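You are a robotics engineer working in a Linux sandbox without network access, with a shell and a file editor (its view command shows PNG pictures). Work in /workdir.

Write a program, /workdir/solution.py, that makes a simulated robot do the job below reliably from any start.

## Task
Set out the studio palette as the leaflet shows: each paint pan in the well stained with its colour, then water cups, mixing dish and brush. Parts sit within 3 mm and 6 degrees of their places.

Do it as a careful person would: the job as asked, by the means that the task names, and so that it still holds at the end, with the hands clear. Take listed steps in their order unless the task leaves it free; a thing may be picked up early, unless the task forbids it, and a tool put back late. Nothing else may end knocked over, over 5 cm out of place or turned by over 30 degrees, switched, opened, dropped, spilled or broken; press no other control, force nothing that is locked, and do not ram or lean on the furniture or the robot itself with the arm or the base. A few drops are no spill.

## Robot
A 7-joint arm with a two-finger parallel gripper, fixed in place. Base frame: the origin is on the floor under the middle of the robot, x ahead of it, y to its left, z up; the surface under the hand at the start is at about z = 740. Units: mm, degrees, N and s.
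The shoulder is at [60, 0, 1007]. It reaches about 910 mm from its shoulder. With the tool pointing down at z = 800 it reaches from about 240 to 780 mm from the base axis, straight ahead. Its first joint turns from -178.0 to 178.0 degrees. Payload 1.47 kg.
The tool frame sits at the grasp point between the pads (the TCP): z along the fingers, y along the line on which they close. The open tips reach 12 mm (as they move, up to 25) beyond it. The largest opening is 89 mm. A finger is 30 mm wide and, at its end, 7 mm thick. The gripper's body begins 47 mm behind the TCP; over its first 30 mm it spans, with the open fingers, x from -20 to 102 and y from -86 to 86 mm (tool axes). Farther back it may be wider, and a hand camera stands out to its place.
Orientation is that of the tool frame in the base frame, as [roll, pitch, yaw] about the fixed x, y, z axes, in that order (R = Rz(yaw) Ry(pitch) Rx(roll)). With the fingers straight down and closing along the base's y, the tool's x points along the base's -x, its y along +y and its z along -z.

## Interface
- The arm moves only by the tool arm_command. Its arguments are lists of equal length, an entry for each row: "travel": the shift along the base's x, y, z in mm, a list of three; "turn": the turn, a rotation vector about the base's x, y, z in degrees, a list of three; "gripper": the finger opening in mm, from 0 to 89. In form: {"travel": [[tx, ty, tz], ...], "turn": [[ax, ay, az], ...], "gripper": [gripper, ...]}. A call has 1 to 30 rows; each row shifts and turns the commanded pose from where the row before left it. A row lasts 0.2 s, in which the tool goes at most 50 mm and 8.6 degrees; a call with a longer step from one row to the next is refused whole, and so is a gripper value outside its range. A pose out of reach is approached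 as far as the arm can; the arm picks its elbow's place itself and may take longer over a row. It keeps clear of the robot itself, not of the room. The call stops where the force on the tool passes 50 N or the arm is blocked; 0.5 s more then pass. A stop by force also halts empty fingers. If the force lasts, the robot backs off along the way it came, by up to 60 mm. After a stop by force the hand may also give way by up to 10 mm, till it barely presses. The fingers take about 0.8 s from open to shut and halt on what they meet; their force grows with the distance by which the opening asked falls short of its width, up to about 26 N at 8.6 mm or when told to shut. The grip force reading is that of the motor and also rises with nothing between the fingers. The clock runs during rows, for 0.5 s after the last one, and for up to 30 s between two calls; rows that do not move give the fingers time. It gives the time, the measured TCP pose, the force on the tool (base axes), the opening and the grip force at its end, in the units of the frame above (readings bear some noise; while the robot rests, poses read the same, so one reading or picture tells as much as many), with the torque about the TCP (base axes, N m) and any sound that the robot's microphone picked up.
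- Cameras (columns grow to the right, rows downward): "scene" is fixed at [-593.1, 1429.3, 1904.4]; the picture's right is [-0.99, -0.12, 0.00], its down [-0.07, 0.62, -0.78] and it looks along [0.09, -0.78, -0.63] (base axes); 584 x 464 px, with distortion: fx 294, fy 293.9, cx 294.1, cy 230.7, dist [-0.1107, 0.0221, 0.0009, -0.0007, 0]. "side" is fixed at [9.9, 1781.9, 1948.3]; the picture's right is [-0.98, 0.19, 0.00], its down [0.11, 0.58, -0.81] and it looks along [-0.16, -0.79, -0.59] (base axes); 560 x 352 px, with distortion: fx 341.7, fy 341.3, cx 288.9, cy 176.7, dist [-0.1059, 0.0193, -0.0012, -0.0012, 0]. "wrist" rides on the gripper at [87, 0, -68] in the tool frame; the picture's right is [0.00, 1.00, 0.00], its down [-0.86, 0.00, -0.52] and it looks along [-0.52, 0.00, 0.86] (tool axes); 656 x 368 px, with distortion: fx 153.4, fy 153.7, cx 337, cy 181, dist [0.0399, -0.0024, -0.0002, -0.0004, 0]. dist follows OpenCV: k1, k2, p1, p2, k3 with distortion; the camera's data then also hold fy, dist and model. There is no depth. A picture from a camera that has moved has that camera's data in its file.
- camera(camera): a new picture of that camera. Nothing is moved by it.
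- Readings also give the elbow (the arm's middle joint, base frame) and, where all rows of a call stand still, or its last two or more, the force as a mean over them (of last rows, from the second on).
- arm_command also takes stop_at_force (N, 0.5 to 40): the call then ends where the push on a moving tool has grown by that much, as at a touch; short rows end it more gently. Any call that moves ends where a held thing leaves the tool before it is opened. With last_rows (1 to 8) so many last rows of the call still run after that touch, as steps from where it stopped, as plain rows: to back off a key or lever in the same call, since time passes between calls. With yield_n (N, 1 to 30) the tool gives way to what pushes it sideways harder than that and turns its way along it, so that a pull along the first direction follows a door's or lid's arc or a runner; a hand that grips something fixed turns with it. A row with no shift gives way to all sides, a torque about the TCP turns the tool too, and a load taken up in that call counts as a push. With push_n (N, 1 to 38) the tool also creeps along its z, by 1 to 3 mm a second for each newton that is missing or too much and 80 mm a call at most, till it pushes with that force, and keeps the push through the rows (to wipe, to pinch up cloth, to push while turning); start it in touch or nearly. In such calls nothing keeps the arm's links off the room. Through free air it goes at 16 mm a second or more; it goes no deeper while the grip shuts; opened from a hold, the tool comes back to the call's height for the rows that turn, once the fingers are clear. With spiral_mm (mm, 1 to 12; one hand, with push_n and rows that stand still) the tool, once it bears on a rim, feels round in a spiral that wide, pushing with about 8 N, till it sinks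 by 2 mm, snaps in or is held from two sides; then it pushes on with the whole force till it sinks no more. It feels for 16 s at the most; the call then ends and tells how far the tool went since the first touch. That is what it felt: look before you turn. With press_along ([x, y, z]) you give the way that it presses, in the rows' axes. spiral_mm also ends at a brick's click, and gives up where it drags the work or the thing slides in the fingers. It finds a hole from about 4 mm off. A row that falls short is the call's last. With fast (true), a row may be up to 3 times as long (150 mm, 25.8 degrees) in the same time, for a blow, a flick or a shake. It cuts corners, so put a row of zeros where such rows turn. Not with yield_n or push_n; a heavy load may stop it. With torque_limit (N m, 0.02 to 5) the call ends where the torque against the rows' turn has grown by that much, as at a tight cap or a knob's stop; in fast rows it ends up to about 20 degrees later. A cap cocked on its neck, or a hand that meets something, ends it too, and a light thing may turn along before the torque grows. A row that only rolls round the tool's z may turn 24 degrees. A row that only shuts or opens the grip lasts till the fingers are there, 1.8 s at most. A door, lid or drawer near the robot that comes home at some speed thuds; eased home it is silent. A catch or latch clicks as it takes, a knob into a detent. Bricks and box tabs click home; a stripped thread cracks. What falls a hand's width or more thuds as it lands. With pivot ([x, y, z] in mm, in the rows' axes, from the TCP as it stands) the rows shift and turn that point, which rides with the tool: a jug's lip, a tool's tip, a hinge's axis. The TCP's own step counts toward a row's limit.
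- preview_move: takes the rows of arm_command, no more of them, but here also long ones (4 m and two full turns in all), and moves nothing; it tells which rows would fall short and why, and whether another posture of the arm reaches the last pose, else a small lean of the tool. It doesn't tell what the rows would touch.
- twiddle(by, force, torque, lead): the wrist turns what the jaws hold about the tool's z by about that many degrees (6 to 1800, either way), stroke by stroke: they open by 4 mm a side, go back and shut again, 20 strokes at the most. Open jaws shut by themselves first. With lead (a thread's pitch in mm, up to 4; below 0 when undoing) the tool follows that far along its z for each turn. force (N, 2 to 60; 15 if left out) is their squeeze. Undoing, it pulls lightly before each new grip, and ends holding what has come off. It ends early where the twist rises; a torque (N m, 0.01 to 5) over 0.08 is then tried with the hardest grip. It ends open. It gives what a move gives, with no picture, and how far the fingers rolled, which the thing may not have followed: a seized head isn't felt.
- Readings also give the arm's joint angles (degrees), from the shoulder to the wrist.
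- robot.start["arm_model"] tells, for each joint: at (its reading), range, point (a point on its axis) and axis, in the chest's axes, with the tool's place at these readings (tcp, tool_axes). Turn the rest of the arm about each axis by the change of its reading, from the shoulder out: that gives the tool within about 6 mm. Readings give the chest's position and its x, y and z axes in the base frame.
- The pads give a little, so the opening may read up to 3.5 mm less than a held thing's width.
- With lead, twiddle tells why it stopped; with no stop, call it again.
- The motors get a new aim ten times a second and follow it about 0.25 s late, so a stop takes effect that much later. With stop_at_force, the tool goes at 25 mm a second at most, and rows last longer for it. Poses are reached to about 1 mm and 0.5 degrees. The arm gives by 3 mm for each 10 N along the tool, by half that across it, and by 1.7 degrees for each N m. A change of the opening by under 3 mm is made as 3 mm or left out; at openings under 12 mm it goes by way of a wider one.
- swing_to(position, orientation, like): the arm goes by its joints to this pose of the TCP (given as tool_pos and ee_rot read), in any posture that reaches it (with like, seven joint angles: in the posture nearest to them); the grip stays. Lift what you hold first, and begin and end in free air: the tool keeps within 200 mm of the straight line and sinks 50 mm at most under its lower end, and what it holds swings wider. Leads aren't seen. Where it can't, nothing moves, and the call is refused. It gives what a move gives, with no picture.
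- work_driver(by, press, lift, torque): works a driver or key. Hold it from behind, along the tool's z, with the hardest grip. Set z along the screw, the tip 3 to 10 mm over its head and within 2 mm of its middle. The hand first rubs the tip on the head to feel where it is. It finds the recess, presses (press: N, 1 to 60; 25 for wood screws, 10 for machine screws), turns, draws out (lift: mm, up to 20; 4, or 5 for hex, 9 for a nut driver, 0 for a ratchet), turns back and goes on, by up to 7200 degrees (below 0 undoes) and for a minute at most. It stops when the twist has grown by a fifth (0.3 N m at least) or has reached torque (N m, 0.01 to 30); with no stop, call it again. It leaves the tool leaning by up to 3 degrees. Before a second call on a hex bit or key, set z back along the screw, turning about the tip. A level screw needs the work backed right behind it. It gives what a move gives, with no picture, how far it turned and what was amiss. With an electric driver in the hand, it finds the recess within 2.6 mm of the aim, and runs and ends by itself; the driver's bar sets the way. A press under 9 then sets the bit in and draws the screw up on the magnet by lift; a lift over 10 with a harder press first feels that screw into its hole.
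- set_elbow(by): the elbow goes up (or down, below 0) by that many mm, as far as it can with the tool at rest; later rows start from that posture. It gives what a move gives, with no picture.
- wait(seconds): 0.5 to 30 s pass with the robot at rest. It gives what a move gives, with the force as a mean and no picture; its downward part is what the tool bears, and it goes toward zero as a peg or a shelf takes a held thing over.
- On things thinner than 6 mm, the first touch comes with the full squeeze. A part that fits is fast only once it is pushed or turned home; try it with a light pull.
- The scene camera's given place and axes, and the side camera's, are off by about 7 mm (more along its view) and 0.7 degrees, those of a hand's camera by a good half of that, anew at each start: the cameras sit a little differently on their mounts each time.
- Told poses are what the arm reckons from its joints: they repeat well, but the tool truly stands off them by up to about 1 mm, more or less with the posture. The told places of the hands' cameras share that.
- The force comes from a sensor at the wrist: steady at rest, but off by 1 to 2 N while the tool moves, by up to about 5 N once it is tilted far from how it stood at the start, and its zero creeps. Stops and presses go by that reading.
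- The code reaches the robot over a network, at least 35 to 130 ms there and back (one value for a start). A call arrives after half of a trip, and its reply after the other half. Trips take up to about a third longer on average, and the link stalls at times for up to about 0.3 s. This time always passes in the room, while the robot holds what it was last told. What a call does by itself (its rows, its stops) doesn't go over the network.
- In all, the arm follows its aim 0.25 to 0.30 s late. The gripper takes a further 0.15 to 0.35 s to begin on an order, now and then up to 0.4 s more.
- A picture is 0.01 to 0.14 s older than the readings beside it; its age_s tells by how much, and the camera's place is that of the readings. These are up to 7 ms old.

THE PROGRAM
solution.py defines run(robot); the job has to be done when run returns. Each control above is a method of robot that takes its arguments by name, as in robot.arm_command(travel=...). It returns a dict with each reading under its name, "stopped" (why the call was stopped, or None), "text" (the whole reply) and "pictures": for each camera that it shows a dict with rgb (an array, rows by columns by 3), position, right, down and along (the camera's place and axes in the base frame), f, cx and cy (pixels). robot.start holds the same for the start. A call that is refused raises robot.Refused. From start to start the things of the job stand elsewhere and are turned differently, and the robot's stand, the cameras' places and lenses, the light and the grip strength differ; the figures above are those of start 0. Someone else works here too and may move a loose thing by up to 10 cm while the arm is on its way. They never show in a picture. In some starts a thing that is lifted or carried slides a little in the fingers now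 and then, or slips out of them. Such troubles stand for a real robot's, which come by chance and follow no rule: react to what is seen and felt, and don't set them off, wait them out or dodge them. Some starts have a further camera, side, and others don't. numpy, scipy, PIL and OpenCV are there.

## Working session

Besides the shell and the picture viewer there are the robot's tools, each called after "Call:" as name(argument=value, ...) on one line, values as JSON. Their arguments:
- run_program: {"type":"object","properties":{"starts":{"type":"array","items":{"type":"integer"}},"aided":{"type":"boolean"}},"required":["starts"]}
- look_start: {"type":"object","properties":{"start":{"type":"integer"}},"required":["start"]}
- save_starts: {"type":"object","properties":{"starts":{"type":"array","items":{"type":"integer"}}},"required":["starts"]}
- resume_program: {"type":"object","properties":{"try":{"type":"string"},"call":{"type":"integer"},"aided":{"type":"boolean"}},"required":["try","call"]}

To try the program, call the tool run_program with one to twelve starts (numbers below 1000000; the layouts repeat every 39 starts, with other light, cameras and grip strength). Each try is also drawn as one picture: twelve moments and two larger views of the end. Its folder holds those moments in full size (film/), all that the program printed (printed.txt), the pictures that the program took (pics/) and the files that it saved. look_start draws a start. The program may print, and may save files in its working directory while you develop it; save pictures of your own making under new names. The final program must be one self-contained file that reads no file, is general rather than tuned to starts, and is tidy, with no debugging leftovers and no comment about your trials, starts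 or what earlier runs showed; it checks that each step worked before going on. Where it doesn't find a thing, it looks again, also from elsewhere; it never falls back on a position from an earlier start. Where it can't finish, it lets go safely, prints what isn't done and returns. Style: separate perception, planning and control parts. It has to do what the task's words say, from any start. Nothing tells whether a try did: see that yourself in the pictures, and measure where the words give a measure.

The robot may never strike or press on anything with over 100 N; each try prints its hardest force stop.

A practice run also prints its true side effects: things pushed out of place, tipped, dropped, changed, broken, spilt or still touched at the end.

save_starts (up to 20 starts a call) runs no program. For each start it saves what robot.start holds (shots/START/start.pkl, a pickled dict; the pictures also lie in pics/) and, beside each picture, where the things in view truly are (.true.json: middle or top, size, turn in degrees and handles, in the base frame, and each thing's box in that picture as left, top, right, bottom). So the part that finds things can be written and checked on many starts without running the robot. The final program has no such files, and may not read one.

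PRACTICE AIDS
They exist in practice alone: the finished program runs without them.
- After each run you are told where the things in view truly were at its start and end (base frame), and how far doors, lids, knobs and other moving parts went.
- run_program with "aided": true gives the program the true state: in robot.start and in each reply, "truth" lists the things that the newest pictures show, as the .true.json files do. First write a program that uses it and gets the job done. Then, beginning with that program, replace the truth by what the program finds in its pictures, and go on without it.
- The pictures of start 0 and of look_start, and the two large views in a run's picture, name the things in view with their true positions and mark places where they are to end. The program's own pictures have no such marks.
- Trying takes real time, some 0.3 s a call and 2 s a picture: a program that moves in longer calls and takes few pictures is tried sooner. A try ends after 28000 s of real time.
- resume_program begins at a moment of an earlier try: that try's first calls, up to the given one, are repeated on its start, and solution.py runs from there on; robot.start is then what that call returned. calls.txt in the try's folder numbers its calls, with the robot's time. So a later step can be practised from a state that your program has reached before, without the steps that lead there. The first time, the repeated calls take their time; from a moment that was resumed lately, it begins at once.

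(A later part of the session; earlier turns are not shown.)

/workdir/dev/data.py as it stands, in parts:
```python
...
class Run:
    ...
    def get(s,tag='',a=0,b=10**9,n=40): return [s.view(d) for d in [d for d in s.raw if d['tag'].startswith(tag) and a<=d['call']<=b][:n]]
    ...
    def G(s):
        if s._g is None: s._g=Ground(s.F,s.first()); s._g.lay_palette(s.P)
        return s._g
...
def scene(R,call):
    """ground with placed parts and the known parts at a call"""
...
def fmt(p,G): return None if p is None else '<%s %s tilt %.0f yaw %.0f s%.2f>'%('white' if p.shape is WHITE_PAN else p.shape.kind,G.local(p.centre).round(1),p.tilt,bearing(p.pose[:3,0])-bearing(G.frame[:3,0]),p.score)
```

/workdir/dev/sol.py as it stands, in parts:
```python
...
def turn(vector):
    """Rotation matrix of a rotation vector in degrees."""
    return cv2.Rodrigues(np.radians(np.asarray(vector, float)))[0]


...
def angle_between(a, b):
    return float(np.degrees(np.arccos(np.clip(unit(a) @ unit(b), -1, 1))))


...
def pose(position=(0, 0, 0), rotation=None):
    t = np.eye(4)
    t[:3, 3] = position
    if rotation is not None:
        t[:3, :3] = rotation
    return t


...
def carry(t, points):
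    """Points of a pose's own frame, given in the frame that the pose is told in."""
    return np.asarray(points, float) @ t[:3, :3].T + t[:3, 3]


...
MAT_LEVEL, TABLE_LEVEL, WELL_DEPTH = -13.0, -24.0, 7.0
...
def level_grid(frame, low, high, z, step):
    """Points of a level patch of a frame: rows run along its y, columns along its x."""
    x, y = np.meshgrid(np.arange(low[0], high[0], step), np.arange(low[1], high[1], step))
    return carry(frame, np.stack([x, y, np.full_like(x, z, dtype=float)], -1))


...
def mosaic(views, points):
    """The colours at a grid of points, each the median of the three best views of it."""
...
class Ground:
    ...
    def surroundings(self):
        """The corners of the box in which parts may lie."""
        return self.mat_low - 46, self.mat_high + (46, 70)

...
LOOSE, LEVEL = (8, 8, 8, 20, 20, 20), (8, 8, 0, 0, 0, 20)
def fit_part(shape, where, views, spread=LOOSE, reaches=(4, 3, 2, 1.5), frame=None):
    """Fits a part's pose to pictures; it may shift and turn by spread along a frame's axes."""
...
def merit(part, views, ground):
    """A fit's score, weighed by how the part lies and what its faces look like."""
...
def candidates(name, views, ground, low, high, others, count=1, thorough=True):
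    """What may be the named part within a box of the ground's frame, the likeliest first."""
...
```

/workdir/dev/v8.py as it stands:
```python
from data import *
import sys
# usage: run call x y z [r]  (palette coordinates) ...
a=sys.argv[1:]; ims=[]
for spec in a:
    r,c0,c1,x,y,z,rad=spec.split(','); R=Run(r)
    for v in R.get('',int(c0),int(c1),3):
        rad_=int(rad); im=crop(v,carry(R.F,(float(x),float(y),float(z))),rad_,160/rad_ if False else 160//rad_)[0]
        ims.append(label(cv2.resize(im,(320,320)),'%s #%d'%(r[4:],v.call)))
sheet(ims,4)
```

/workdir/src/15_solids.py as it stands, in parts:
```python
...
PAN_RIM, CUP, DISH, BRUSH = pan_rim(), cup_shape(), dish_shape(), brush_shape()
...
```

View /workdir/view/a.png

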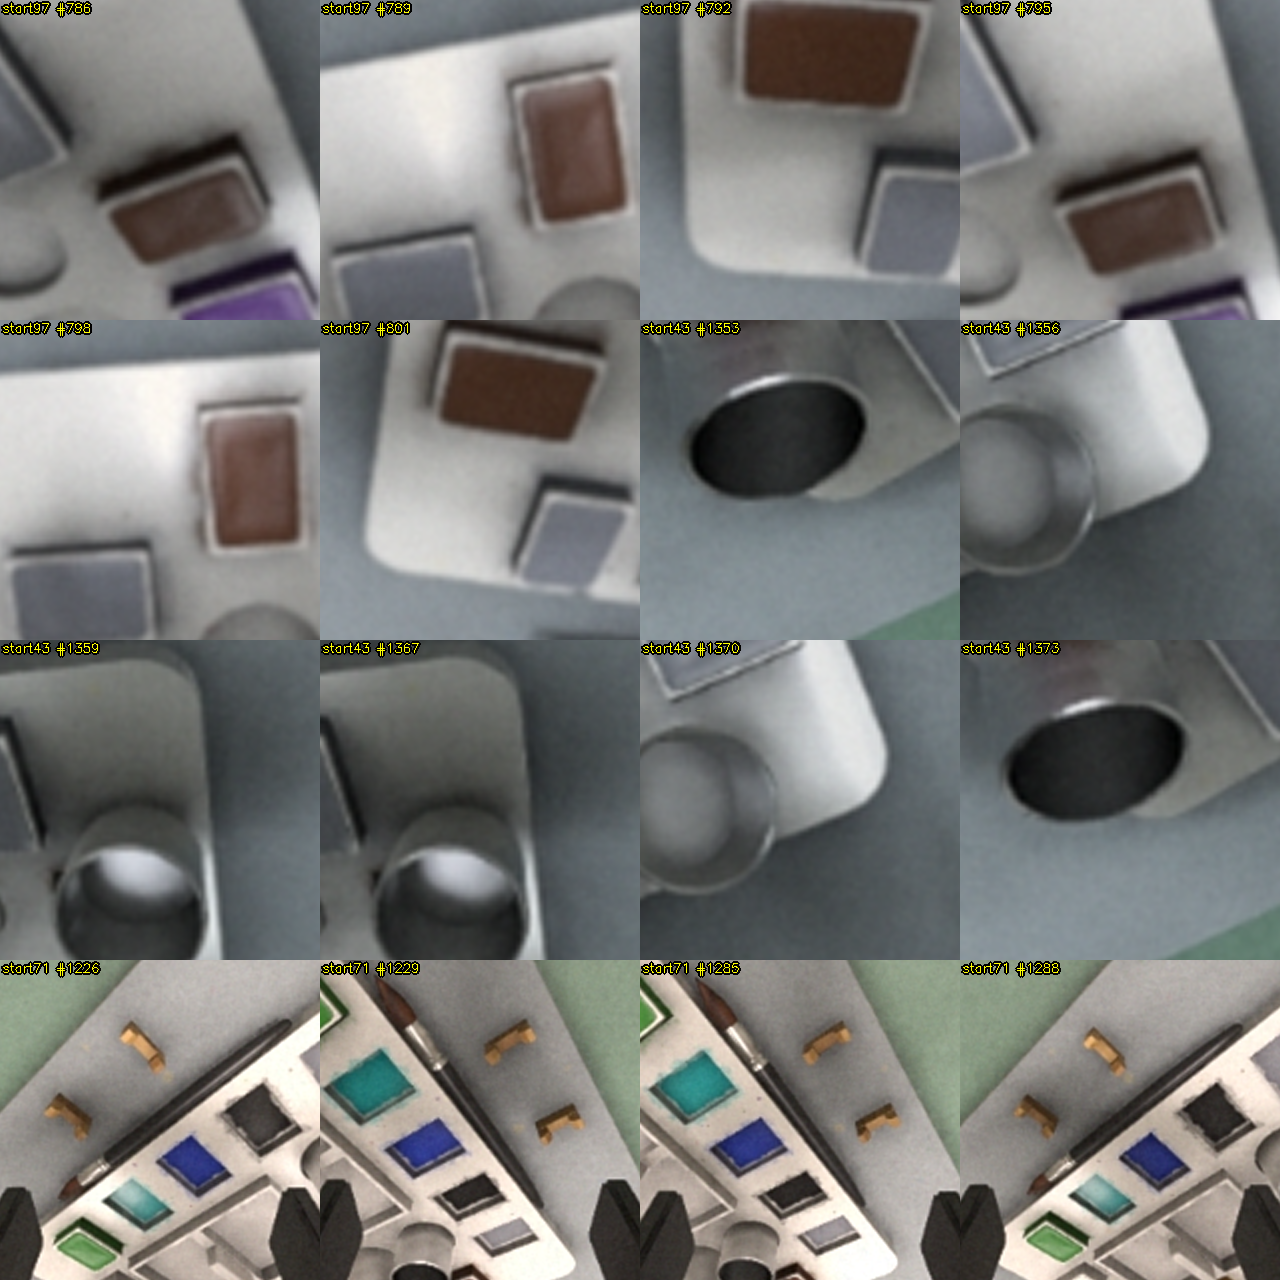

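```bash
cd /workdir; cat src/30_parts.py
```

```text
# =============================================================================
# Perception: the parts
# =============================================================================

TURNED_OVER = pose(rotation=turn(Y * 180))
BUSY = 0.045
WALL_SHADE, MOUTH_SHADE = 0.43, 37.0
SURE = {PAINTED_PAN: 0.35, PALE_PAN: 0.24, WHITE_PAN: 0.3, CUP: 0.3, DISH: 0.33, BRUSH: 0.4}
FAINT = np.array([0.06, 0.14, 0.14])


class Part:
    """A part as it was last seen."""

    def __init__(self, shape, where, score=0.0):
        self.shape, self.pose, self.score = shape, where, score

    @property
    def centre(self):
        return self.pose[:3, 3]

    @property
    def tilt(self):
        return angle_between(self.pose[:3, 2], Z)

    def pieces(self):
        """Points on each of the part's convex pieces."""
        return [carry(self.pose, piece) for piece in self.shape.pieces]

    def gap(self, other):
        """The distance between the two, seen from above."""
        mine, theirs = (np.vstack(part.pieces())[::3, :2] for part in (self, other))
        return np.linalg.norm(mine[:, None] - theirs, axis=2).min()

    def overlaps(self, other):
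        """Whether the two reach well into each other."""
        if np.linalg.norm(self.centre - other.centre) > self.shape.radius + other.shape.radius:
            return False
        for a, b in ((self, other), (other, self)):
            inside = carry(inverse(a.pose) @ b.pose, np.vstack([b.shape.skin, 0.5 * b.shape.skin]))
            if (np.abs(inside) < a.shape.half * 0.75).all(1).mean() > 0.02:
                return True
        return False


def at_home(name, palette):
    return Part(SHAPES[name], palette @ HOMES[name])


def line_responses(before, middle, after, far_before, far_after):
    """How much tones sampled across a line look like a ridge, a step and an edge."""
    pale, left, right = middle[..., 3], far_before[..., 3], far_after[..., 3]
    ridge = np.minimum(pale - (left + right) / 2, 3 * (pale - np.maximum(left, right)))
    change = after - before
    return ridge, change[..., 3], np.sqrt((change[..., 0] ** 2 + change[..., 1] ** 2 + change[..., 2] ** 2) / 3)


def saturated(response, faint):
    response = np.maximum(response - faint / 4, 0)
    return response / (response + faint)


def part_marks(view, shape, where, reach):
    """Where a picture shows a part's lines: points, pixels, directions, weights, strengths."""
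    weights = shape.weights_from(carry(inverse(where), view.eye), where[2, :3])
    index = np.nonzero(weights)[0]
    if not len(index):
        return None
    points, axes = carry(where, shape.points[index]), where[:3, :3].T
    pixels, across = crossings(view, points, shape.along[index] @ axes, shape.toward[index] @ axes)
    good = view.shows(pixels + 2 * across) & view.shows(pixels - 2 * across)
    index, pixels, across = index[good], pixels[good], across[good]
    if not len(index):
        return None
    offsets = np.arange(-reach - 2.5, reach + 2.6, 0.5)
    tones = sample(view.tone, pixels[:, None] + across[:, None] * offsets[:, None])
    responses = line_responses(tones[:, 2:-6], tones[:, 4:-4], tones[:, 6:-2], tones[:, :-8], tones[:, 8:])
    looks, offsets = shape.looks[index], offsets[4:-4]
    nearness = 1 - 0.4 * (offsets / (reach + 0.5)) ** 2
    offset, height = best_peaks(np.choose(looks[:, None], responses) * nearness, offsets)
    return (shape.points[index], pixels + across * offset[:, None], across, weights[index],
            saturated(height, FAINT[looks]))


LOOSE, LEVEL = (8, 8, 8, 20, 20, 20), (8, 8, 0, 0, 0, 20)


def fit_part(shape, where, views, spread=LOOSE, reaches=(4, 3, 2, 1.5), frame=None):
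    """Fits a part's pose to pictures; it may shift and turn by spread along a frame's axes."""
    hub = pose(where[:3, 3], None if frame is None else frame[:3, :3])
    local, values = inverse(hub) @ where, np.zeros(6)
    score = 0.0
    for reach in reaches:
        marks = [(v, part_marks(v, shape, where, reach)) for v in views]
        marks = [(v, *m) for v, m in marks if m is not None]
        if not marks:
            break
        weights, strengths = (np.concatenate([m[k] for m in marks]) for k in (4, 5))

        def residuals(trial):
            moved = nudged(hub, trial) @ local
            return np.concatenate([((v.project(carry(moved, points)) - seen) * across).sum(1)
                                   for v, points, seen, across, _, _ in marks])

        values, misfit = solve(residuals, values, spread, 0.4 + reach / 4,
                               weights * strengths / (4 * shape.grain))
        where = nudged(hub, values) @ local
        met = weights * strengths / (1 + (misfit / 0.9) ** 4)
        score = float(met.sum() / (weights.sum() + 30))
    return Part(shape, where, score)


def best_views(views, point, count, slanting=False):
    """The nearest views that show the surroundings of a point, from above or from aslant."""
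    around = point + ring(25, 0, 8)[0]
    merits = []
    for view in views:
        steep = max(unit(view.eye - point)[2], 0)
        angle = steep * (1.08 - steep ** 2) if slanting else steep ** 0.5
        merits.append(view.shows(view.project(around)).mean() ** 3 * angle / np.linalg.norm(view.eye - point))
    return [views[i] for i in np.argsort(merits)[::-1][:count] if merits[i] > 0.3 * max(merits) > 0]


class Patch:
    """A piece of a picture as a camera facing it would see it, with maps of its lines."""

    WAYS = 16

    def __init__(self, view, centre, grain, half):
        sight = unit(centre - view.eye)
        right = unit(np.cross(sight, Y))
        self.axes = np.array([right, np.cross(sight, right), sight]).T
        self.eye, self.half, self.size = view.eye, half, 2 * half + 1
        self.zoom = np.linalg.norm(centre - view.eye) / grain
        fine = (np.arange(2 * self.size) - self.size + 0.5) * grain / 2
        pixels = view.project(centre + fine[None, :, None] * right + fine[:, None, None] * self.axes[:, 1])
        tone = cv2.resize(sample(view.tone, pixels), None, fx=0.5, fy=0.5, interpolation=cv2.INTER_AREA)
        self.seen = cv2.erode(view.shows(pixels[::2, ::2]).astype(np.uint8), np.ones((3, 3), np.uint8))
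        maps = []
        for way in ring(1, 0, self.WAYS)[0][:self.WAYS // 2, :2]:
            before, after, far_before, far_after = (
                cv2.warpAffine(tone, np.c_[np.eye(2), -way * d], tone.shape[:2], borderMode=cv2.BORDER_REPLICATE)
                for d in (-1, 1, -1.7, 1.7))
            maps.append(line_responses(before, tone, after, far_before, far_after))
        maps = np.array(maps).swapaxes(0, 1)
        maps = np.concatenate([maps, maps * np.float32([1, -1, 1])[:, None, None, None]], 1)
        crosswise = np.roll(maps, self.WAYS // 4, 1)
        crosswise[STEP] = np.abs(crosswise[STEP])
        maps -= 0.6 * np.maximum(crosswise, 0)
        maps = saturated(maps, np.float32(FAINT)[:, None, None, None])
        maps = np.where(self.seen, maps * 255, 50).astype(np.uint8).reshape(-1, self.size)
        self.maps = cv2.dilate(maps, cv2.getStructuringElement(cv2.MORPH_CROSS, (3, 3))).ravel()

    def project(self, points):
        local = (points - self.eye) @ self.axes
        return local[..., :2] / local[..., 2:] * self.zoom

    def _flat(self, pixels):
        pixels = np.round(pixels).astype(np.int32)
        return pixels[..., 0] + pixels[..., 1] * self.size

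    def scores(self, shape, rotations, centres, count=36):
        """How well a shape shows in each rotation at each of that rotation's centres."""
        middle = centres.mean(1)
        weights = shape.weights_from(np.einsum("hi,hij->hj", self.eye - middle, rotations), rotations[:, 2])
        rows = np.arange(len(weights))[:, None]
        shares = (weights + 1e-6).cumsum(1)
        chosen = np.searchsorted((shares / shares[:, -1:] + rows).ravel(), rows + (np.arange(count) + 0.5) / count)
        chosen %= weights.shape[1]
        points, along, toward = (v[chosen] @ rotations.transpose(0, 2, 1)
                                 for v in (shape.points, shape.along, shape.toward))
        pixels, across = crossings(self, points + middle[:, None], along, toward)
        way = np.round(np.arctan2(across[..., 1], across[..., 0]) / (2 * np.pi) * self.WAYS) % self.WAYS
        lines = ((shape.looks[chosen] * self.WAYS + way).astype(np.int32) * self.size ** 2
                 + self._flat(pixels - self.project(middle)[:, None]))
        cells = lines[..., None] + self._flat(self.project(centres) + self.half)[:, None]
        return self.maps.take(cells, mode="clip").sum(1, dtype=np.uint16) / (255 * count)


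def resting_turns(shape, downhill, rests):
    """The rotations in which a part may lie, also leaning over a step."""
    step = min(10.0, 190 * shape.grain / shape.radius)
    level = [[turn(Z * angle) @ rest for angle in np.arange(0, period or 1, step)]
             for rest, period in shape.rests[:rests]]
    rotations = sum(level, [])
    if downhill is not None and shape is BRUSH:
        rotations += [r @ turn(Y * lean) for r in level[0] for lean in (-9, 9)]
    elif downhill is not None and shape is DISH:
        rotations += [turn(axis * 10) @ r for axis in ring(1, 0, 6)[0] for r in level[0]]
    elif downhill is not None and shape is CUP:
        rotations += [turn(axis * lean) for lean in (15, 30, 45) for axis in ring(1, 0, 8 + lean // 5)[0]]
        rotations += [r @ turn(Y * lean) for r in level[1][::2] for lean in (-18, 18)]
    elif downhill is not None:
        for lean, aside in ((16, -35), (16, 35), (26, 0), (36, -25), (36, 25)):
            rotations += [turn(turn(Z * aside) @ np.cross(Z, downhill) * lean) @ r for r in level[0]]
    return np.array(rotations)


def guesses(shape, patches, spot, ground, rests):
    """The few best poses of a shape within the tile round a spot."""
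    step = 1.6 * shape.grain
    spots = level_grid(pose(spot, ground.frame[:3, :3]), [-7.5 * step] * 2, [8 * step] * 2, 0, step)
    spots = spots.reshape(-1, 3)
    rotations = resting_turns(shape, ground.downhill(spot, 30 * shape.grain), rests)
    centres = np.repeat(spots[None], len(rotations), 0)
    centres[..., 2] = ground.rest_heights(shape, rotations, spots)
    if shape is BRUSH:
        rotations, centres = np.vstack([rotations] * 2), np.vstack([centres, centres + Z * CRADLE_HEIGHT])
    scores = np.mean([patch.scores(shape, rotations, centres) for patch in patches], 0)
    found = []
    for index in np.argsort(-scores.max(1))[:25]:
        where = pose(centres[index, scores[index].argmax()], rotations[index])
        if all(angle_between(where[:3, 2], other.pose[:3, 2]) > 28
               or np.linalg.norm(where[:3, 3] - other.centre) > 15 for other in found):
            found.append(Part(shape, where, scores[index].max()))
    return [part for part in found[:3] if part.score > max(0.25, found[0].score - 0.1)]


def search(shapes, views, ground, low, high, thorough=True):
    """Parts of these shapes (of one grain) within a box of the ground's frame, the best first.

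    A search that is not thorough leaves out the palette and the rarer ways of lying.
    """
    grain, radius = shapes[0].grain, max(shape.radius for shape in shapes)
    tile = 16 * 1.6 * grain
    counts = np.ceil(np.subtract(high, low) / tile - 1e-6)
    first = np.add(low, high) / 2 - (counts - 1) * tile / 2
    rough = []
    for spot in level_grid(ground.frame, first, first + (counts - 0.5) * tile, 0, tile).reshape(-1, 3):
        spot[2] = ground.height(spot) + 10
        if ground.height(spot, ground.tall) > spot[2] + 40 or (not thorough and ground.is_on_palette(spot, -5)):
            continue
        near = best_views(views, spot, 3, shapes[0] is CUP)
        around = spot + level_grid(np.eye(4), (-tile / 2,) * 2, (tile / 2 + 1,) * 2, 0, tile / 4)
        if near and np.min([pick(v.busy, v.project(around)) for v in near[:2]], 0).max() > BUSY:
            patches = [Patch(v, spot, grain, int((radius + tile * 0.75) / grain) + 4) for v in near]
            rough += [part for shape in shapes for part in guesses(shape, patches, spot, ground, 5 if thorough else 3)]
    rough.sort(key=lambda part: -part.score)
    fitted = []
    for i, part in enumerate(rough):
        rivals = [other.score for other in rough[:i] if other.shape is part.shape
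                  and np.linalg.norm(other.centre - part.centre) < 0.7 * radius]
        if len(rivals) < 4 and max(rivals, default=0) < part.score + 0.12:
            fitted.append(fit_part(part.shape, part.pose, best_views(views, part.centre, 4, part.shape is CUP)))
    return sorted(fitted, key=lambda part: -part.score)


def wall_colours(pan, views, heights, least=0.0):
    """For each wall of a pan that shows so many pixels high: the view, the wall's normal, its colours at heights."""
    along = np.linspace(-0.3, 0.3, 5)[None, :, None]
    for view in best_views(views, pan.centre, 5):
        for out, run in ((X, Y), (-X, Y), (Y, X), (-Y, X)):
            points = carry(pan.pose, (out / 2 + along * run) * PAN_SIZE + Z * np.reshape(heights, (-1, 1, 1)))
            colours, seen = view.flattened(points)
            normal, sight = pan.pose[:3, :3] @ out, view.eye - points[0, 2]
            facing = normal @ unit(sight)
            pixels = facing * PAN_SIZE[2] * view.focal[0] / np.linalg.norm(sight)
            if facing > 0.25 and seen.mean() > 0.7 and pixels > least:
                yield view, normal, np.median(colours, 1)


def lit_colour(pan, views, ground):
    """The colour of a pan's paint where it is well lit but neither burnt out nor in glare, or None."""
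    samples = [(view, np.median(rows, 0)) for view, normal, rows in wall_colours(pan, views, (1.7, 2.7, 3.7))
               if normal[2] > 0.6]
    top = level_grid(pan.pose, (-6.5, -11), (7, 12), PAN_SIZE[2] / 2, 5.5)
    for view in best_views(views, pan.centre, 5):
        colour, seen = view.flattened(top)
        if pan.tilt < 53 and pan.pose[:3, 2] @ unit(view.eye - pan.centre) > 0.35 and seen.mean() > 0.7:
            samples.append((view, np.median(colour[seen], 0)))
    samples = [(view, colour) for view, colour in samples if colour.max() < 251] or samples
    colours = sorted((colour / ground.light(view) for view, colour in samples), key=lambda c: -abs(tint(c)))
    return np.median(colours[:(len(colours) + 1) // 2], 0) if colours else None


def tint(colours):
    """Hue and saturation as the angle and the size of a complex number."""
    return colours @ np.exp(2j * np.pi * np.arange(3) / 3) / (np.max(colours, -1) + 1e-6)


def colour_misfits(colour, scatter=1.0):
    """How far a colour is from each paint, in units of the usual scatter; hue is steadier than the rest."""
    paints = np.array([well[3] for well in PAN_WELLS.values()], float)
    depth, noise = np.abs(tint(paints)), 2.2 / (colour.max() + 1)
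    off = (tint(colour) / tint(paints) - 1) * depth
    misfits = [off.imag / np.hypot(0.016 + 0.025 * depth, noise), off.real / np.hypot(0.018 + 0.08 * depth, noise),
               np.log((colour.max() + 20) / (paints.max(1) + 20)) / 0.17]
    return dict(zip(PAN_WELLS, np.linalg.norm(misfits, axis=0) / scatter))


def paint_misfits(pan, views, ground):
    """How far a pan's paint is from each named one, or None; face down it shows only its shaded band."""
    if pan.tilt < 135:
        colour = lit_colour(pan, views, ground)
        return None if colour is None else colour_misfits(colour)
    colours = [row / ground.light(view) for view, _, rows in wall_colours(pan, views, (1.5, 3.5), 5.5) for row in rows]
    return colour_misfits(np.mean(sorted(colours, key=min)[:2], 0) / WALL_SHADE, 1.8) if colours else None


def looks_white(misfits):
    return misfits["white"] < min(misfits.values()) + 1


def naming_cost(misfits, name):
    """How much speaks against a name: its paint's misfit, and more where another suits better."""
    return 0.6 * misfits[name] + 1.5 * (misfits[name] - min(misfits.values()))


def distinct(parts, others=()):
    """Those of the parts, the best first, that reach into no better one and none of the others."""
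    kept = []
    for part in parts:
        if not any(part.overlaps(other) for other in [*kept, *others]):
            kept.append(part)
    return kept


def mouth_shade(cup, views, ground):
    """How bright the open end of a lying cup looks, or None if it stands or no picture shows that end."""
    disc = carry(cup.pose, ring(10, CUP_HEIGHT / 2, 12)[0])[None]
    shades = []
    for view in views if abs(cup.tilt - 90) < 25 else ():
        colours, seen = view.flattened(disc)
        if unit(view.eye - disc[0, 0]) @ cup.pose[:3, 2] > 0.3 and seen.all():
            shades.append(np.median(colours[0] / ground.light(view)))
    return np.mean(shades) if shades else None


def steeliness(cup, views, ground):
    """From 0.3 to 1: how much the wall of a cup on the palette looks like steel, not like paint or palette."""
    if not ground.is_on_palette(cup.centre, 10):
        return 1.0
    wall = np.vstack([ring(CUP_RADIUS, z, 24)[0] for z in (-11, -4, 4, 11)])
    points, out = carry(cup.pose, wall), unit(wall * (1, 1, 0)) @ cup.pose[:3, :3].T
    around = level_grid(pose(cup.centre * (1, 1, 0)), (-70, -70), (71, 71), ground.palette[2, 3], 7)
    steel = []
    for view in best_views(views, cup.centre, 4, True):
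        colours, seen = view.flattened(around)
        white = colours[seen & ground.is_on_palette(around, -3)].mean(-1)
        white = np.percentile(white, 65) if len(white) > 30 else np.inf
        colours, seen = view.flattened(points[None])
        colours = colours[seen & ((unit(view.eye - points) * out).sum(1) > 0.25)] / ground.cast
        steel += list((colours.mean(1) < 0.8 * white) & (np.ptp(colours, axis=1) < 12 + 0.25 * colours.max(1)))
    return float(np.interp(np.mean(steel), (0.4, 0.7), (0.3, 1.0))) if len(steel) > 10 else 0.7


def laid_down(shape, where, ground):
    """A pose moved up or down till the part meets the floor, if that is but a little way."""
    gap = ground.rest_heights(shape, where[None, :3, :3], where[None, :3, 3])[0, 0] - where[2, 3]
    return shifted(where, Z * gap) if abs(gap) < 6 else where


def settled(part, views, ground):
    """The part laid exactly on a face, if it seems to rest on one on level ground."""
    for rest, _ in part.shape.rests:
        ups = [rest[2], rest[2] * (-1, -1, 1)]
        if part.shape.is_round:
            ups = [unit(part.pose[2, :3] * (1, 1, 0)) * np.hypot(*rest[2, :2]) + Z * rest[2, 2]]
        for up in ups:
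            up = part.pose[:3, :3] @ up
            if angle_between(up, Z) < 7:
                rotation = Rotation.align_vectors([Z], [up])[0].as_matrix() @ part.pose[:3, :3]
                height = ground.rest_heights(part.shape, rotation[None], part.centre[None])[0, 0]
                level = fit_part(part.shape, pose((*part.centre[:2], height), rotation), views, LEVEL)
                share = 0.9 if part.shape.radius > 40 else 0.8 if ground.is_on_palette(part.centre) else 0.6
                if abs(height - part.centre[2]) < 4.5 and level.score > share * part.score:
                    return level
    return part


def merit(part, views, ground):
    """A fit's score, weighed by how the part lies and what its faces look like."""
    floor = ground.rest_heights(part.shape, part.pose[None, :3, :3], part.centre + ring(3, 0, 6)[0]).min()
    score = part.score * np.interp(floor - part.centre[2], (1.5, 3.5), (1.0, 0.6))
    if part.shape is CUP:
        shade = mouth_shade(part, views, ground)
        if shade is not None and shade < MOUTH_SHADE:
            return score * 1.4
        score *= steeliness(part, views, ground)
        if shade is not None:
            return score * np.interp(shade, (MOUTH_SHADE, 65), (1.1, 0.6))
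    if part.shape in (PAINTED_PAN, PALE_PAN) and part.tilt > 135:
        foot = paint_misfits(Part(part.shape, part.pose @ TURNED_OVER), views, ground)
        return score * (1.0 if foot is None else 1.3 if looks_white(foot) else 0.3)
    return score * np.interp(part.tilt, (100, 112, 160, 170), (1.0, 0.7, 0.7, 0.9))


def best_reading(shape, fits, views, ground):
    """The pose that suits a shape best, starting from rival fits of one part, also turned over."""
    views = best_views(views, fits[0].centre, 4, shape is CUP)
    starts = [fit.pose for fit in fits[:4]]
    if shape is not DISH:
        starts += [laid_down(shape, start @ TURNED_OVER, ground) for start in starts[:2]]
    readings = [settled(fit_part(shape, start, views), views, ground) for start in starts]
    return max(readings, key=lambda reading: merit(reading, views, ground))


def pan_costs(pan, views, ground):
    """How much speaks against each name for a pan. One that looks white may be another lying face down."""
    upright = Part(pan.shape, pan.pose @ TURNED_OVER) if pan.tilt > 135 else pan
    misfits = paint_misfits(upright, views, ground)
    costs = {name: naming_cost(misfits, name) if misfits else 4.0 for name in PAN_WELLS}
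    if misfits and upright.tilt < 45 and looks_white(misfits):
        turned = fit_part(PAINTED_PAN, laid_down(pan.shape, upright.pose @ TURNED_OVER, ground), views)
        band = paint_misfits(turned, views, ground)
        for name in PAN_WELLS if turned.score > 0.35 else ():
            cost = naming_cost(band, name) if band else 3.0
            costs[name] = costs[name] + np.clip(cost - 3, 0, 6) if name == "white" else min(costs[name], 1 + cost / 2)
    return costs


def name_pans(fits, names, views, ground, others):
    """Tells by their paint which of the fitted pans are the named ones."""
    pans = distinct([fit for fit in fits if fit.score > 0.3], others)
    cost = np.full((len(names), len(pans) + len(names)), 6.0)
    for j, pan in enumerate(pans):
        costs = pan_costs(pan, best_views(views, pan.centre, 5), ground)
        cost[:, j] = [min(costs[name] + 14 * max(0.0, 0.55 - pan.score), 7) for name in names]
    named = {}
    for i, j in zip(*linear_sum_assignment(cost)):
        if j < len(pans) and cost[i, j] < 6:
            rivals = [fit for fit in fits if np.linalg.norm(fit.centre - pans[j].centre) < 12]
            named[names[i]] = best_reading(SHAPES[names[i]], rivals, views, ground)
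    return named


def candidates(name, views, ground, low, high, others, count=1, thorough=True):
    """What may be the named part within a box of the ground's frame, the likeliest first."""
    shape = SHAPES[name]
    if shape.kind == "pan":
        fits = search([PAINTED_PAN, WHITE_PAN], views, ground, low, high, thorough)
        return list(name_pans(fits, [name], views, ground, others).values())
    fits = [fit for fit in search([shape], views, ground, low, high, thorough) if fit.score > 0.6 * SURE[shape]]
    fits.sort(key=lambda fit: -merit(fit, views, ground))
    return [best_reading(shape, [fit for fit in fits if np.linalg.norm(fit.centre - best.centre) < 12], views, ground)
            for best in distinct(fits, others)[:count]]


def confirmed(name, part, views, ground):
    """The part fitted anew if the pictures still show it about where it was, or None.

    A pan that lies face down shows weakly.  So may a cup, but little else looks like its rim or its black mouth.
    """
    found, sure = best_reading(part.shape, [part], views, ground), SURE[part.shape]
    if name in PAN_WELLS and pan_costs(found, views, ground)[name] > 8:
        return None
    if name in CUPS and (mouth_shade(found, views, ground) or np.inf) < MOUTH_SHADE:
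        sure *= 0.5
    elif name in CUPS:
        sure *= 0.6 if found.tilt < (50 if ground.is_on_palette(found.centre) else 10) else 1.0
        sure /= max(steeliness(found, views, ground), 0.8)
    elif found.tilt > 135:
        sure *= 0.7
    shift = np.linalg.norm(found.centre - part.centre)
    seen_twice = part.score > sure and shift < 2.5 and angle_between(found.pose[:3, 2], part.pose[:3, 2]) < 8
    return found if shift < 8 and found.score > max(0.21, sure + (-0.05 if seen_twice else 0.05)) else None


def off_home(name, part, palette):
    """How far a part is from its place: level distance, height and angle; the forks centre the brush."""
    home = palette @ HOMES[name]
    shift = (part.centre - home[:3, 3]) @ palette[:3, :3] * (1, 0.5 if part.shape is BRUSH else 1, 1)
    angle = angle_between(part.pose[:3, 2], home[:3, 2])
    if not part.shape.is_round:
        angle = np.hypot(angle, wrap(bearing(part.pose[:3, 0]) - bearing(home[:3, 0]), 180))
    return np.array([np.linalg.norm(shift[:2]), abs(shift[2]), angle])
```

```bash
cd /workdir/dev; export OMP_NUM_THREADS=1; sed -n 60,90p data.py; cat ../src/25_ground.py
```

```text
    def first(s): return [s.view(d) for d in s.raw[:30] if d['tag'] in('find_palette:','survey:')][:23]
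    @property
    def G(s):
        if s._g is None: s._g=Ground(s.F,s.first()); s._g.lay_palette(s.P)
        return s._g
def runs(pat): return (Run(r) for r in sorted(glob.glob('/workdir/runs/'+pat)))
import re
def parse_part(name,txt,G):
    m=re.match(r'<(\w+) \[([^\]]*)\] tilt (\S+) yaw (\S+) s([\d.]+)>',txt); c=[float(x) for x in m[2].replace(',',' ').split()]; t=float(m[3]); y=float(m[4])
    R=G.frame[:3,:3]@turn(Z*y)@(turn(Y*t) if t>45 else np.eye(3)) if t<45 or t>135 else G.frame[:3,:3]@turn(Z*y)@turn(Y*t)
    return Part(SHAPES[name],pose(carry(G.frame,c),R),float(m[5]))
def scene(R,call):
    """ground with placed parts and the known parts at a call"""
    G=R.G; placed=set(); parts={}; n=0; cur=None; pal=R.F
    for l in open(R.dir+'/log.txt'):
        m=re.match(r'  #(\d+)',l)
        if m: n=int(m[1])
        if n>call: break
        if l.startswith('< survey') or '< survey' in l[:14]: parts={}
        m=re.match(r'=   ([a-z ]+) (<.*>)',l)
        if m: parts[m[1]]=parse_part(m[1],m[2],G)
        m=re.match(r'> set_out \[([a-z ]+)\]',l)
        if m: cur=m[1]; placed.discard(cur)
        if l.startswith('<< bring_home True'): placed.add(cur)
        m=re.match(r'<+ lay_palette None \[([^\]]*)\]',l)
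        if m: pal=nudged(R.F,np.array([float(x) for x in m[1].split()]))
    G.lay_palette(pal,placed); parts.update({k:at_home(k,pal) for k in placed})
    return G,parts,placed
def fmt(p,G): return None if p is None else '<%s %s tilt %.0f yaw %.0f s%.2f>'%('white' if p.shape is WHITE_PAN else p.shape.kind,G.local(p.centre).round(1),p.tilt,bearing(p.pose[:3,0])-bearing(G.frame[:3,0]),p.score)
# =============================================================================
# Perception: the ground
# =============================================================================


def mosaic(views, points):
    """The colours at a grid of points, each the median of the three best views of it."""
    colours, merits = [], []
    for view in views:
        colour, seen = view.flattened(points)
        sight = view.eye - points
        colours.append(colour)
        merits.append(seen * sight[..., 2] / (sight ** 2).sum(-1))
    best = np.argsort(-np.array(merits), 0)[:3]
    colours = np.take_along_axis(np.array(colours), best[..., None], 0)
    seen = np.take_along_axis(np.array(merits), best, 0) > 0
    return np.median(np.where(seen[..., None], colours, colours[:1]), 0), seen[0]


class Ground:
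    """The heights of table, mat and palette, and of the tall things that stand behind them.

    Its maps keep the frame that the palette had when they were made.
    """

    LOW, HIGH = np.array([-700, -400]), np.array([700, 500])

    def __init__(self, palette, views=None):
        """Without pictures, all that lies well behind the palette counts as tall."""
        self.frame = self.palette = palette
        self.bare = np.full((self.HIGH - self.LOW)[::-1], TABLE_LEVEL, np.float32)
        if views:
            self.mat_low, self.mat_high = self._mat_outline(views)
            self.tall = self._tall_things(views)
            white = np.median(mosaic(views, level_grid(palette, PALETTE_LOW, PALETTE_HIGH, 0, 5))[0], (0, 1))
            self.cast = white / white.mean()
            self.paint(self.bare, carry(palette, corners((*self.mat_low, 0), (*self.mat_high, 0))), MAT_LEVEL)
        else:
            self.tall = self.bare.copy()
            self.tall[int(PALETTE_HIGH[1] + 115 - self.LOW[1]):] = TALLEST
        self.lay_palette(palette)

    def lay_palette(self, palette, placed=()):
        """Takes the palette, which may slide on the mat, to lie at this pose with these parts in it."""
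        self.palette, self.floor = palette, self.bare.copy()

        def box(middle, size, level):
            self.paint(self.floor, carry(palette, box_ring(*size, 0) + (*middle, 0)), level)

        box((PALETTE_HIGH + PALETTE_LOW) / 2, PALETTE_HIGH - PALETTE_LOW, 0.0)
        for x in (-FORK_X, FORK_X):
            box((x, FORK_Y), (6, 24), FORK_TOP)
            box((x, FORK_Y), (8, 14), FORK_SADDLE)
        for name in (name for name in HOMES if name != "brush"):
            pieces = [carry(palette @ HOMES[name], piece) for piece in SHAPES[name].pieces]
            if name in placed:
                for piece in pieces:
                    self.paint(self.floor, piece, self.local(piece)[:, 2].max())
            else:
                middle = pieces[0].mean(0)
                self.paint(self.floor, pieces[0] + 2.5 * unit(pieces[0] - middle), -WELL_DEPTH)

    def on_the_mat(self, palette):
        """A pose of the palette, made level and brought to the known height."""
        return pose((*palette[:2, 3], self.frame[2, 3]), turn(Z * bearing(palette[:3, 0])))

    def paint(self, heights, points, level):
        """Sets a map of heights to a level within the outline of some points."""
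        cells = np.round(self.local(points)[:, :2] - self.LOW).astype(np.int32)
        return cv2.fillConvexPoly(heights, cv2.convexHull(cells), float(level))

    def _mat_outline(self, views):
        """The first long straight edge on each side of the palette."""
        step, low, high = 2.0, np.array([-520.0, -320.0]), np.array([520.0, 320.0])
        picture, seen = mosaic(views, level_grid(self.frame, low, high, MAT_LEVEL, step))
        tone = cv2.GaussianBlur(np.log(picture + 10), (0, 0), 0.8)
        hue = tone - 0.7 * tone.mean(2, keepdims=True)
        outline = np.zeros((2, 2))
        for axis in (0, 1):
            rise = np.gradient(hue, axis=1 - axis) * seen[..., None]
            across = np.arange(low[1 - axis], high[1 - axis], step)
            span = np.abs(across) < 130 if axis == 0 else np.abs(np.abs(across) - 240) < 80
            profile = np.linalg.norm(np.median(np.compress(span, rise, axis), axis), axis=1)
            places = np.arange(low[axis], high[axis], step)
            for side, (sign, start) in enumerate(((-1, PALETTE_LOW[axis]), (1, PALETTE_HIGH[axis]))):
                outward = np.nonzero(sign * (places - start) > 25)[0][::sign]
                first = np.argmax(profile[outward] > 0.3 * profile[outward].max())
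                outline[side, axis] = places[outward[first + profile[outward[first:first + 3]].argmax()]]
        return outline

    def _tall_things(self, views):
        """Heights for the leaflet and other large pale things beyond the mat, which lean back."""
        step = 5
        points = level_grid(self.frame, self.LOW, self.HIGH, TABLE_LEVEL, step)
        picture, seen = mosaic(views, points)
        hue = picture / (picture.mean(2, keepdims=True) + 1)
        tint = np.linalg.norm(hue - np.median(hue[seen & self.is_on_palette(points)], 0), axis=2)
        behind = self.local(points)[..., 1] - self.mat_high[1]
        table = np.median(tint[seen & (behind > 15) & (behind < 45)])
        pale = (behind > 15) & (~seen | (tint < 0.5 * table))
        pale = cv2.morphologyEx(pale.astype(np.uint8), cv2.MORPH_OPEN, np.ones((3, 3), np.uint8))
        count, labels, stats, _ = cv2.connectedComponentsWithStats(pale)
        large = np.isin(labels, 1 + np.nonzero(stats[1:, cv2.CC_STAT_AREA] * step ** 2 > 6000)[0])
        large = np.maximum.accumulate(large, 0).astype(np.uint8)
        depth = cv2.distanceTransform(cv2.dilate(large, np.ones((3, 3), np.uint8)), cv2.DIST_L2, 3)
        heights = np.minimum(TABLE_LEVEL + depth * step * 4, TALLEST).astype(np.float32)
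        return cv2.resize(heights, self.bare.shape[::-1], interpolation=cv2.INTER_LINEAR)

    def light(self, view):
        """How bright a picture is, by the mat, and the colour of its light, by the palette."""
        points = level_grid(self.frame, self.mat_low + 5, self.mat_high - 5, MAT_LEVEL, 10)
        colours, seen = view.flattened(points)
        seen &= ~self.is_on_palette(points, 15)
        return self.cast * (np.median(colours[seen]) / MAT_GREY if seen.sum() > 20 else 1.0)

    def surroundings(self):
        """The corners of the box in which parts may lie."""
        return self.mat_low - 46, self.mat_high + (46, 70)

    def local(self, points):
        return carry(inverse(self.frame), points)

    def height(self, points, heights=None):
        """The height of the floor (or of another map of heights) under points."""
        cells = self.local(points)[..., :2] - self.LOW
        return pick(self.floor if heights is None else heights, cells) + self.frame[2, 3]

    def downhill(self, point, radius):
        """The way in which the floor steps down round a point, or None where it is level."""
        around, out = ring(radius, 0, 24)
        slope = -self.height(point + around) @ out
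        return unit(slope) if np.linalg.norm(slope) > 15 else None

    def rest_heights(self, shape, rotations, spots):
        """For each rotation, the heights at which a part meets the floor with its middle over spots."""
        skin = shape.skin @ rotations.transpose(0, 2, 1)
        lowest = np.argsort(skin[..., 2], 1)[:, :len(shape.skin) * 2 // 3:len(shape.skin) // 60 + 1]
        skin = np.take_along_axis(skin, lowest[..., None], 1)
        stride = (1, self.floor.shape[1])
        cells = (np.round(skin @ self.frame[:3, :2]) @ stride).astype(np.int32)[..., None] \
            + (np.round(self.local(spots)[:, :2] - self.LOW) @ stride).astype(np.int32)
        return (self.floor.take(cells, mode="clip") - skin[..., 2:].astype(np.float32)).max(1) + self.frame[2, 3]

    def is_on_palette(self, point, margin=0.0):
        spot = carry(inverse(self.palette), point)[..., :2]
        return ((spot > PALETTE_LOW - margin) & (spot < PALETTE_HIGH + margin)).all(-1)
```

View /workdir/runs/026_start97/film.png

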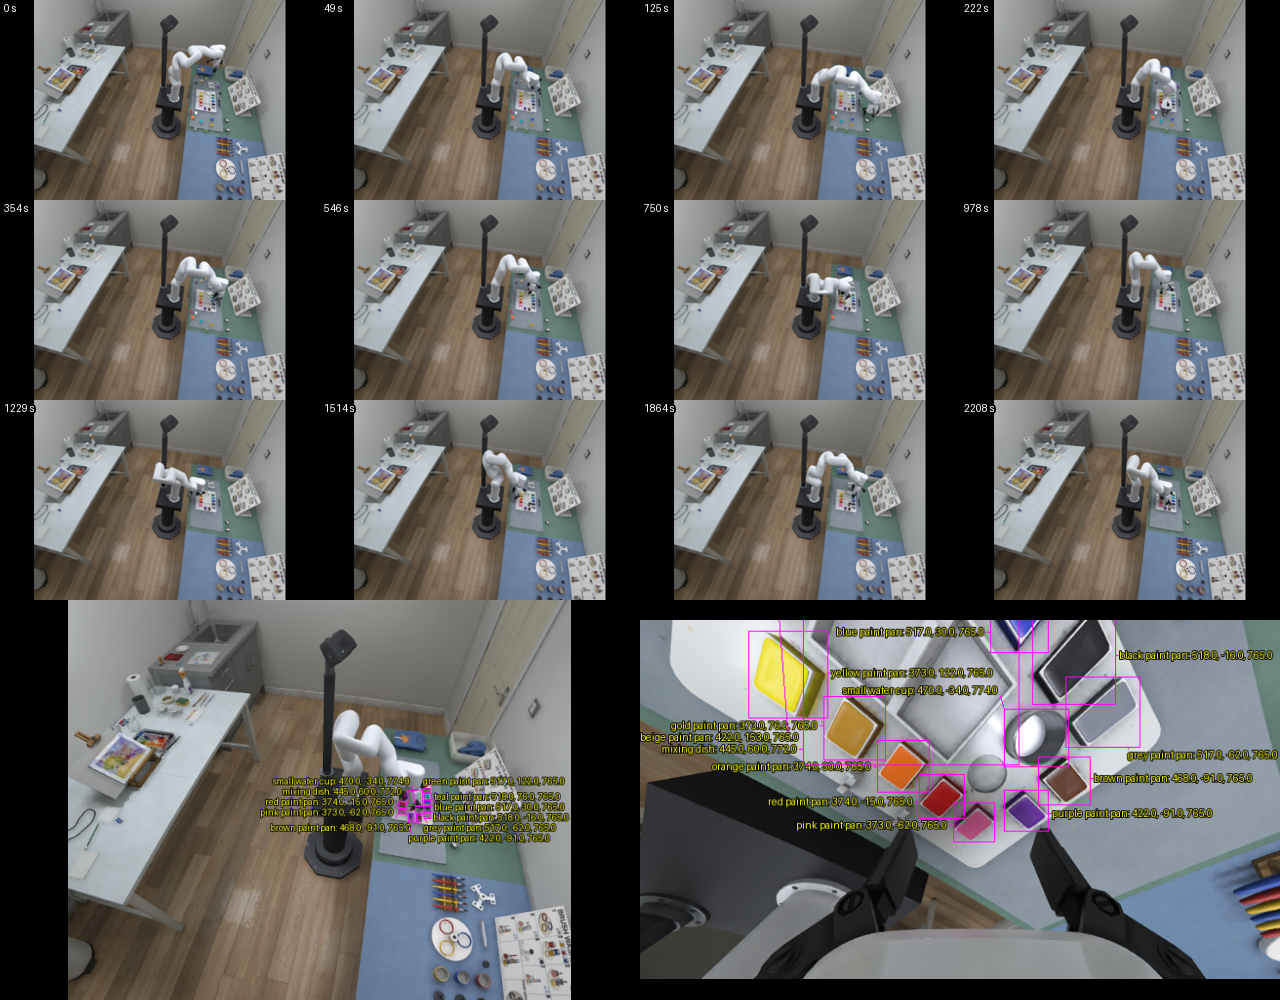

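```bash
cd /workdir/dev; export OMP_NUM_THREADS=1; cat > v9.py <<'E'
from data import *
import sys
R=Run(sys.argv[1]); vs=R.get('survey',int(sys.argv[2]),int(sys.argv[3]),15)
g=level_grid(R.F,(-640,-300),(640,480),-12,1.0)[::-1]
im=np.ascontiguousarray(np.clip(mosaic(vs,g)[0],0,255).astype(np.uint8)[:,:,::-1]); lo,hi=R.G.surroundings()
cv2.rectangle(im,(int(lo[0]+640),int(480-lo[1])),(int(hi[0]+640),int(480-hi[1])),(0,0,255)); cv2.imwrite('/workdir/view/a.png',im); print(len(vs),lo,hi)
E
python3 v9.py 026_start97 1380 1460
```

```text
5 [-414. -226.] [416. 240.]
```

View /workdir/view/a.png

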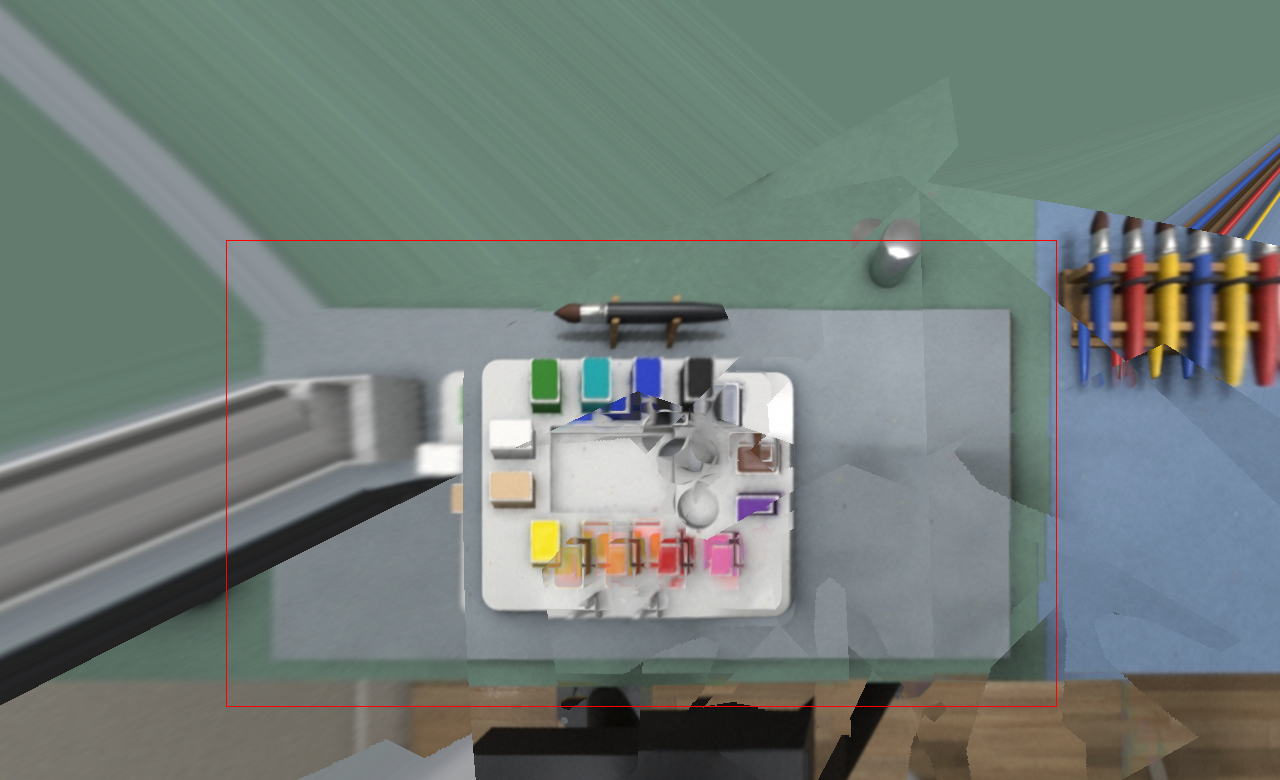

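```bash
cd /workdir/dev; export OMP_NUM_THREADS=1; python3 v8.py 026_start97,847,856,250,215,-5,40 026_start97,857,864,250,215,-5,40 026_start97,766,775,250,215,-5,53 026_start97,776,783,250,215,-5,53; cat > t52.py <<'E'
from data import *
R=Run('026_start97'); G,parts,placed=scene(R,847); vs=R.get('',847,864)
for rest,nm in ((np.eye(3),'up'),(turn(Y*180),'down')):
    for xy in ((252,212),(248,208),(252,218)):
        p=fit_part(CUP,pose(carry(G.frame,(*xy,TABLE_LEVEL+19)),G.frame[:3,:3]@rest),vs[:3],LEVEL); print(nm,fmt(p,G),merit(p,vs[:3],G))
print([fmt(p,G) for p in candidates('first cup',vs[:3],G,np.array([230,195]),np.array([270,235]),[],3)])
print(CUP.rests and [(angle_between(r[:,2],Z).__round__(),p) for r,p in CUP.rests])
R=Run('026_start43'); G,parts,placed=scene(R,1351); vs=R.get('',1342,1359)
for xy in ((141,55),(135,52),(138,60),(130,58)):
    p=fit_part(CUP,pose(carry(G.frame,(*xy,19)),G.frame[:3,:3]),vs[3:],LOOSE); print(fmt(p,G),merit(p,vs[3:],G))
for V in (vs[:3],vs[3:],vs): print([(fmt(p,G),round(merit(p,V,G),2)) for p in candidates('first cup',V,G,np.array([110,40]),np.array([170,100]),[],3)])
E
python3 t52.py; grep -n "CUP\b\|def cup" ../src/15_solids.py
```

```text
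up <cup [253.1 212.7  -5. ] tilt 0 yaw 0 s0.04> 0.04326158802329124
up <cup [248.8 209.8  -5. ] tilt 0 yaw -0 s0.03> 0.03028511262746883
up <cup [253.2 214.6  -5. ] tilt 0 yaw 0 s0.04> 0.04244078269807141
down <cup [250.8 213.5  -5. ] tilt 180 yaw 181 s0.06> 0.052695957390944854
down <cup [247.  206.8  -5. ] tilt 180 yaw 180 s0.08> 0.0692300118959642
down <cup [252.2 218.7  -5. ] tilt 180 yaw 179 s0.13> 0.11321274406243381
['<cup [251.1 222.8  -2.8] tilt 99 yaw 119 s0.27>']
[(0, 0), (90, 360)]
<cup [142.   54.   19.4] tilt 5 yaw 0 s0.05> 0.04763535264952144
<cup [133.   52.6  18.1] tilt 7 yaw 0 s0.25> 0.24686438263002844
<cup [138.   58.   17.3] tilt 12 yaw 1 s0.11> 0.08201333837376515
<cup [130.7  49.1  22.9] tilt 23 yaw 0 s0.37> 0.36663590471451074
[('<cup [142.3  76.1  23. ] tilt 84 yaw -78 s0.30>', np.float64(0.42))]
[('<cup [143.5  73.9  23.9] tilt 81 yaw 230 s0.23>', np.float64(0.32))]
[('<cup [145.9  75.1  21.3] tilt 82 yaw 232 s0.31>', np.float64(0.44)), ('<cup [125.9  41.2  31.3] tilt 72 yaw 77 s0.25>', np.float64(0.15))]
143:def cup_shape():
186:PAN_RIM, CUP, DISH, BRUSH = pan_rim(), cup_shape(), dish_shape(), brush_shape()
189:SHAPES.update({CUPS[0]: CUP, CUPS[1]: CUP, "mixing dish": DISH, "brush": BRUSH})
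```

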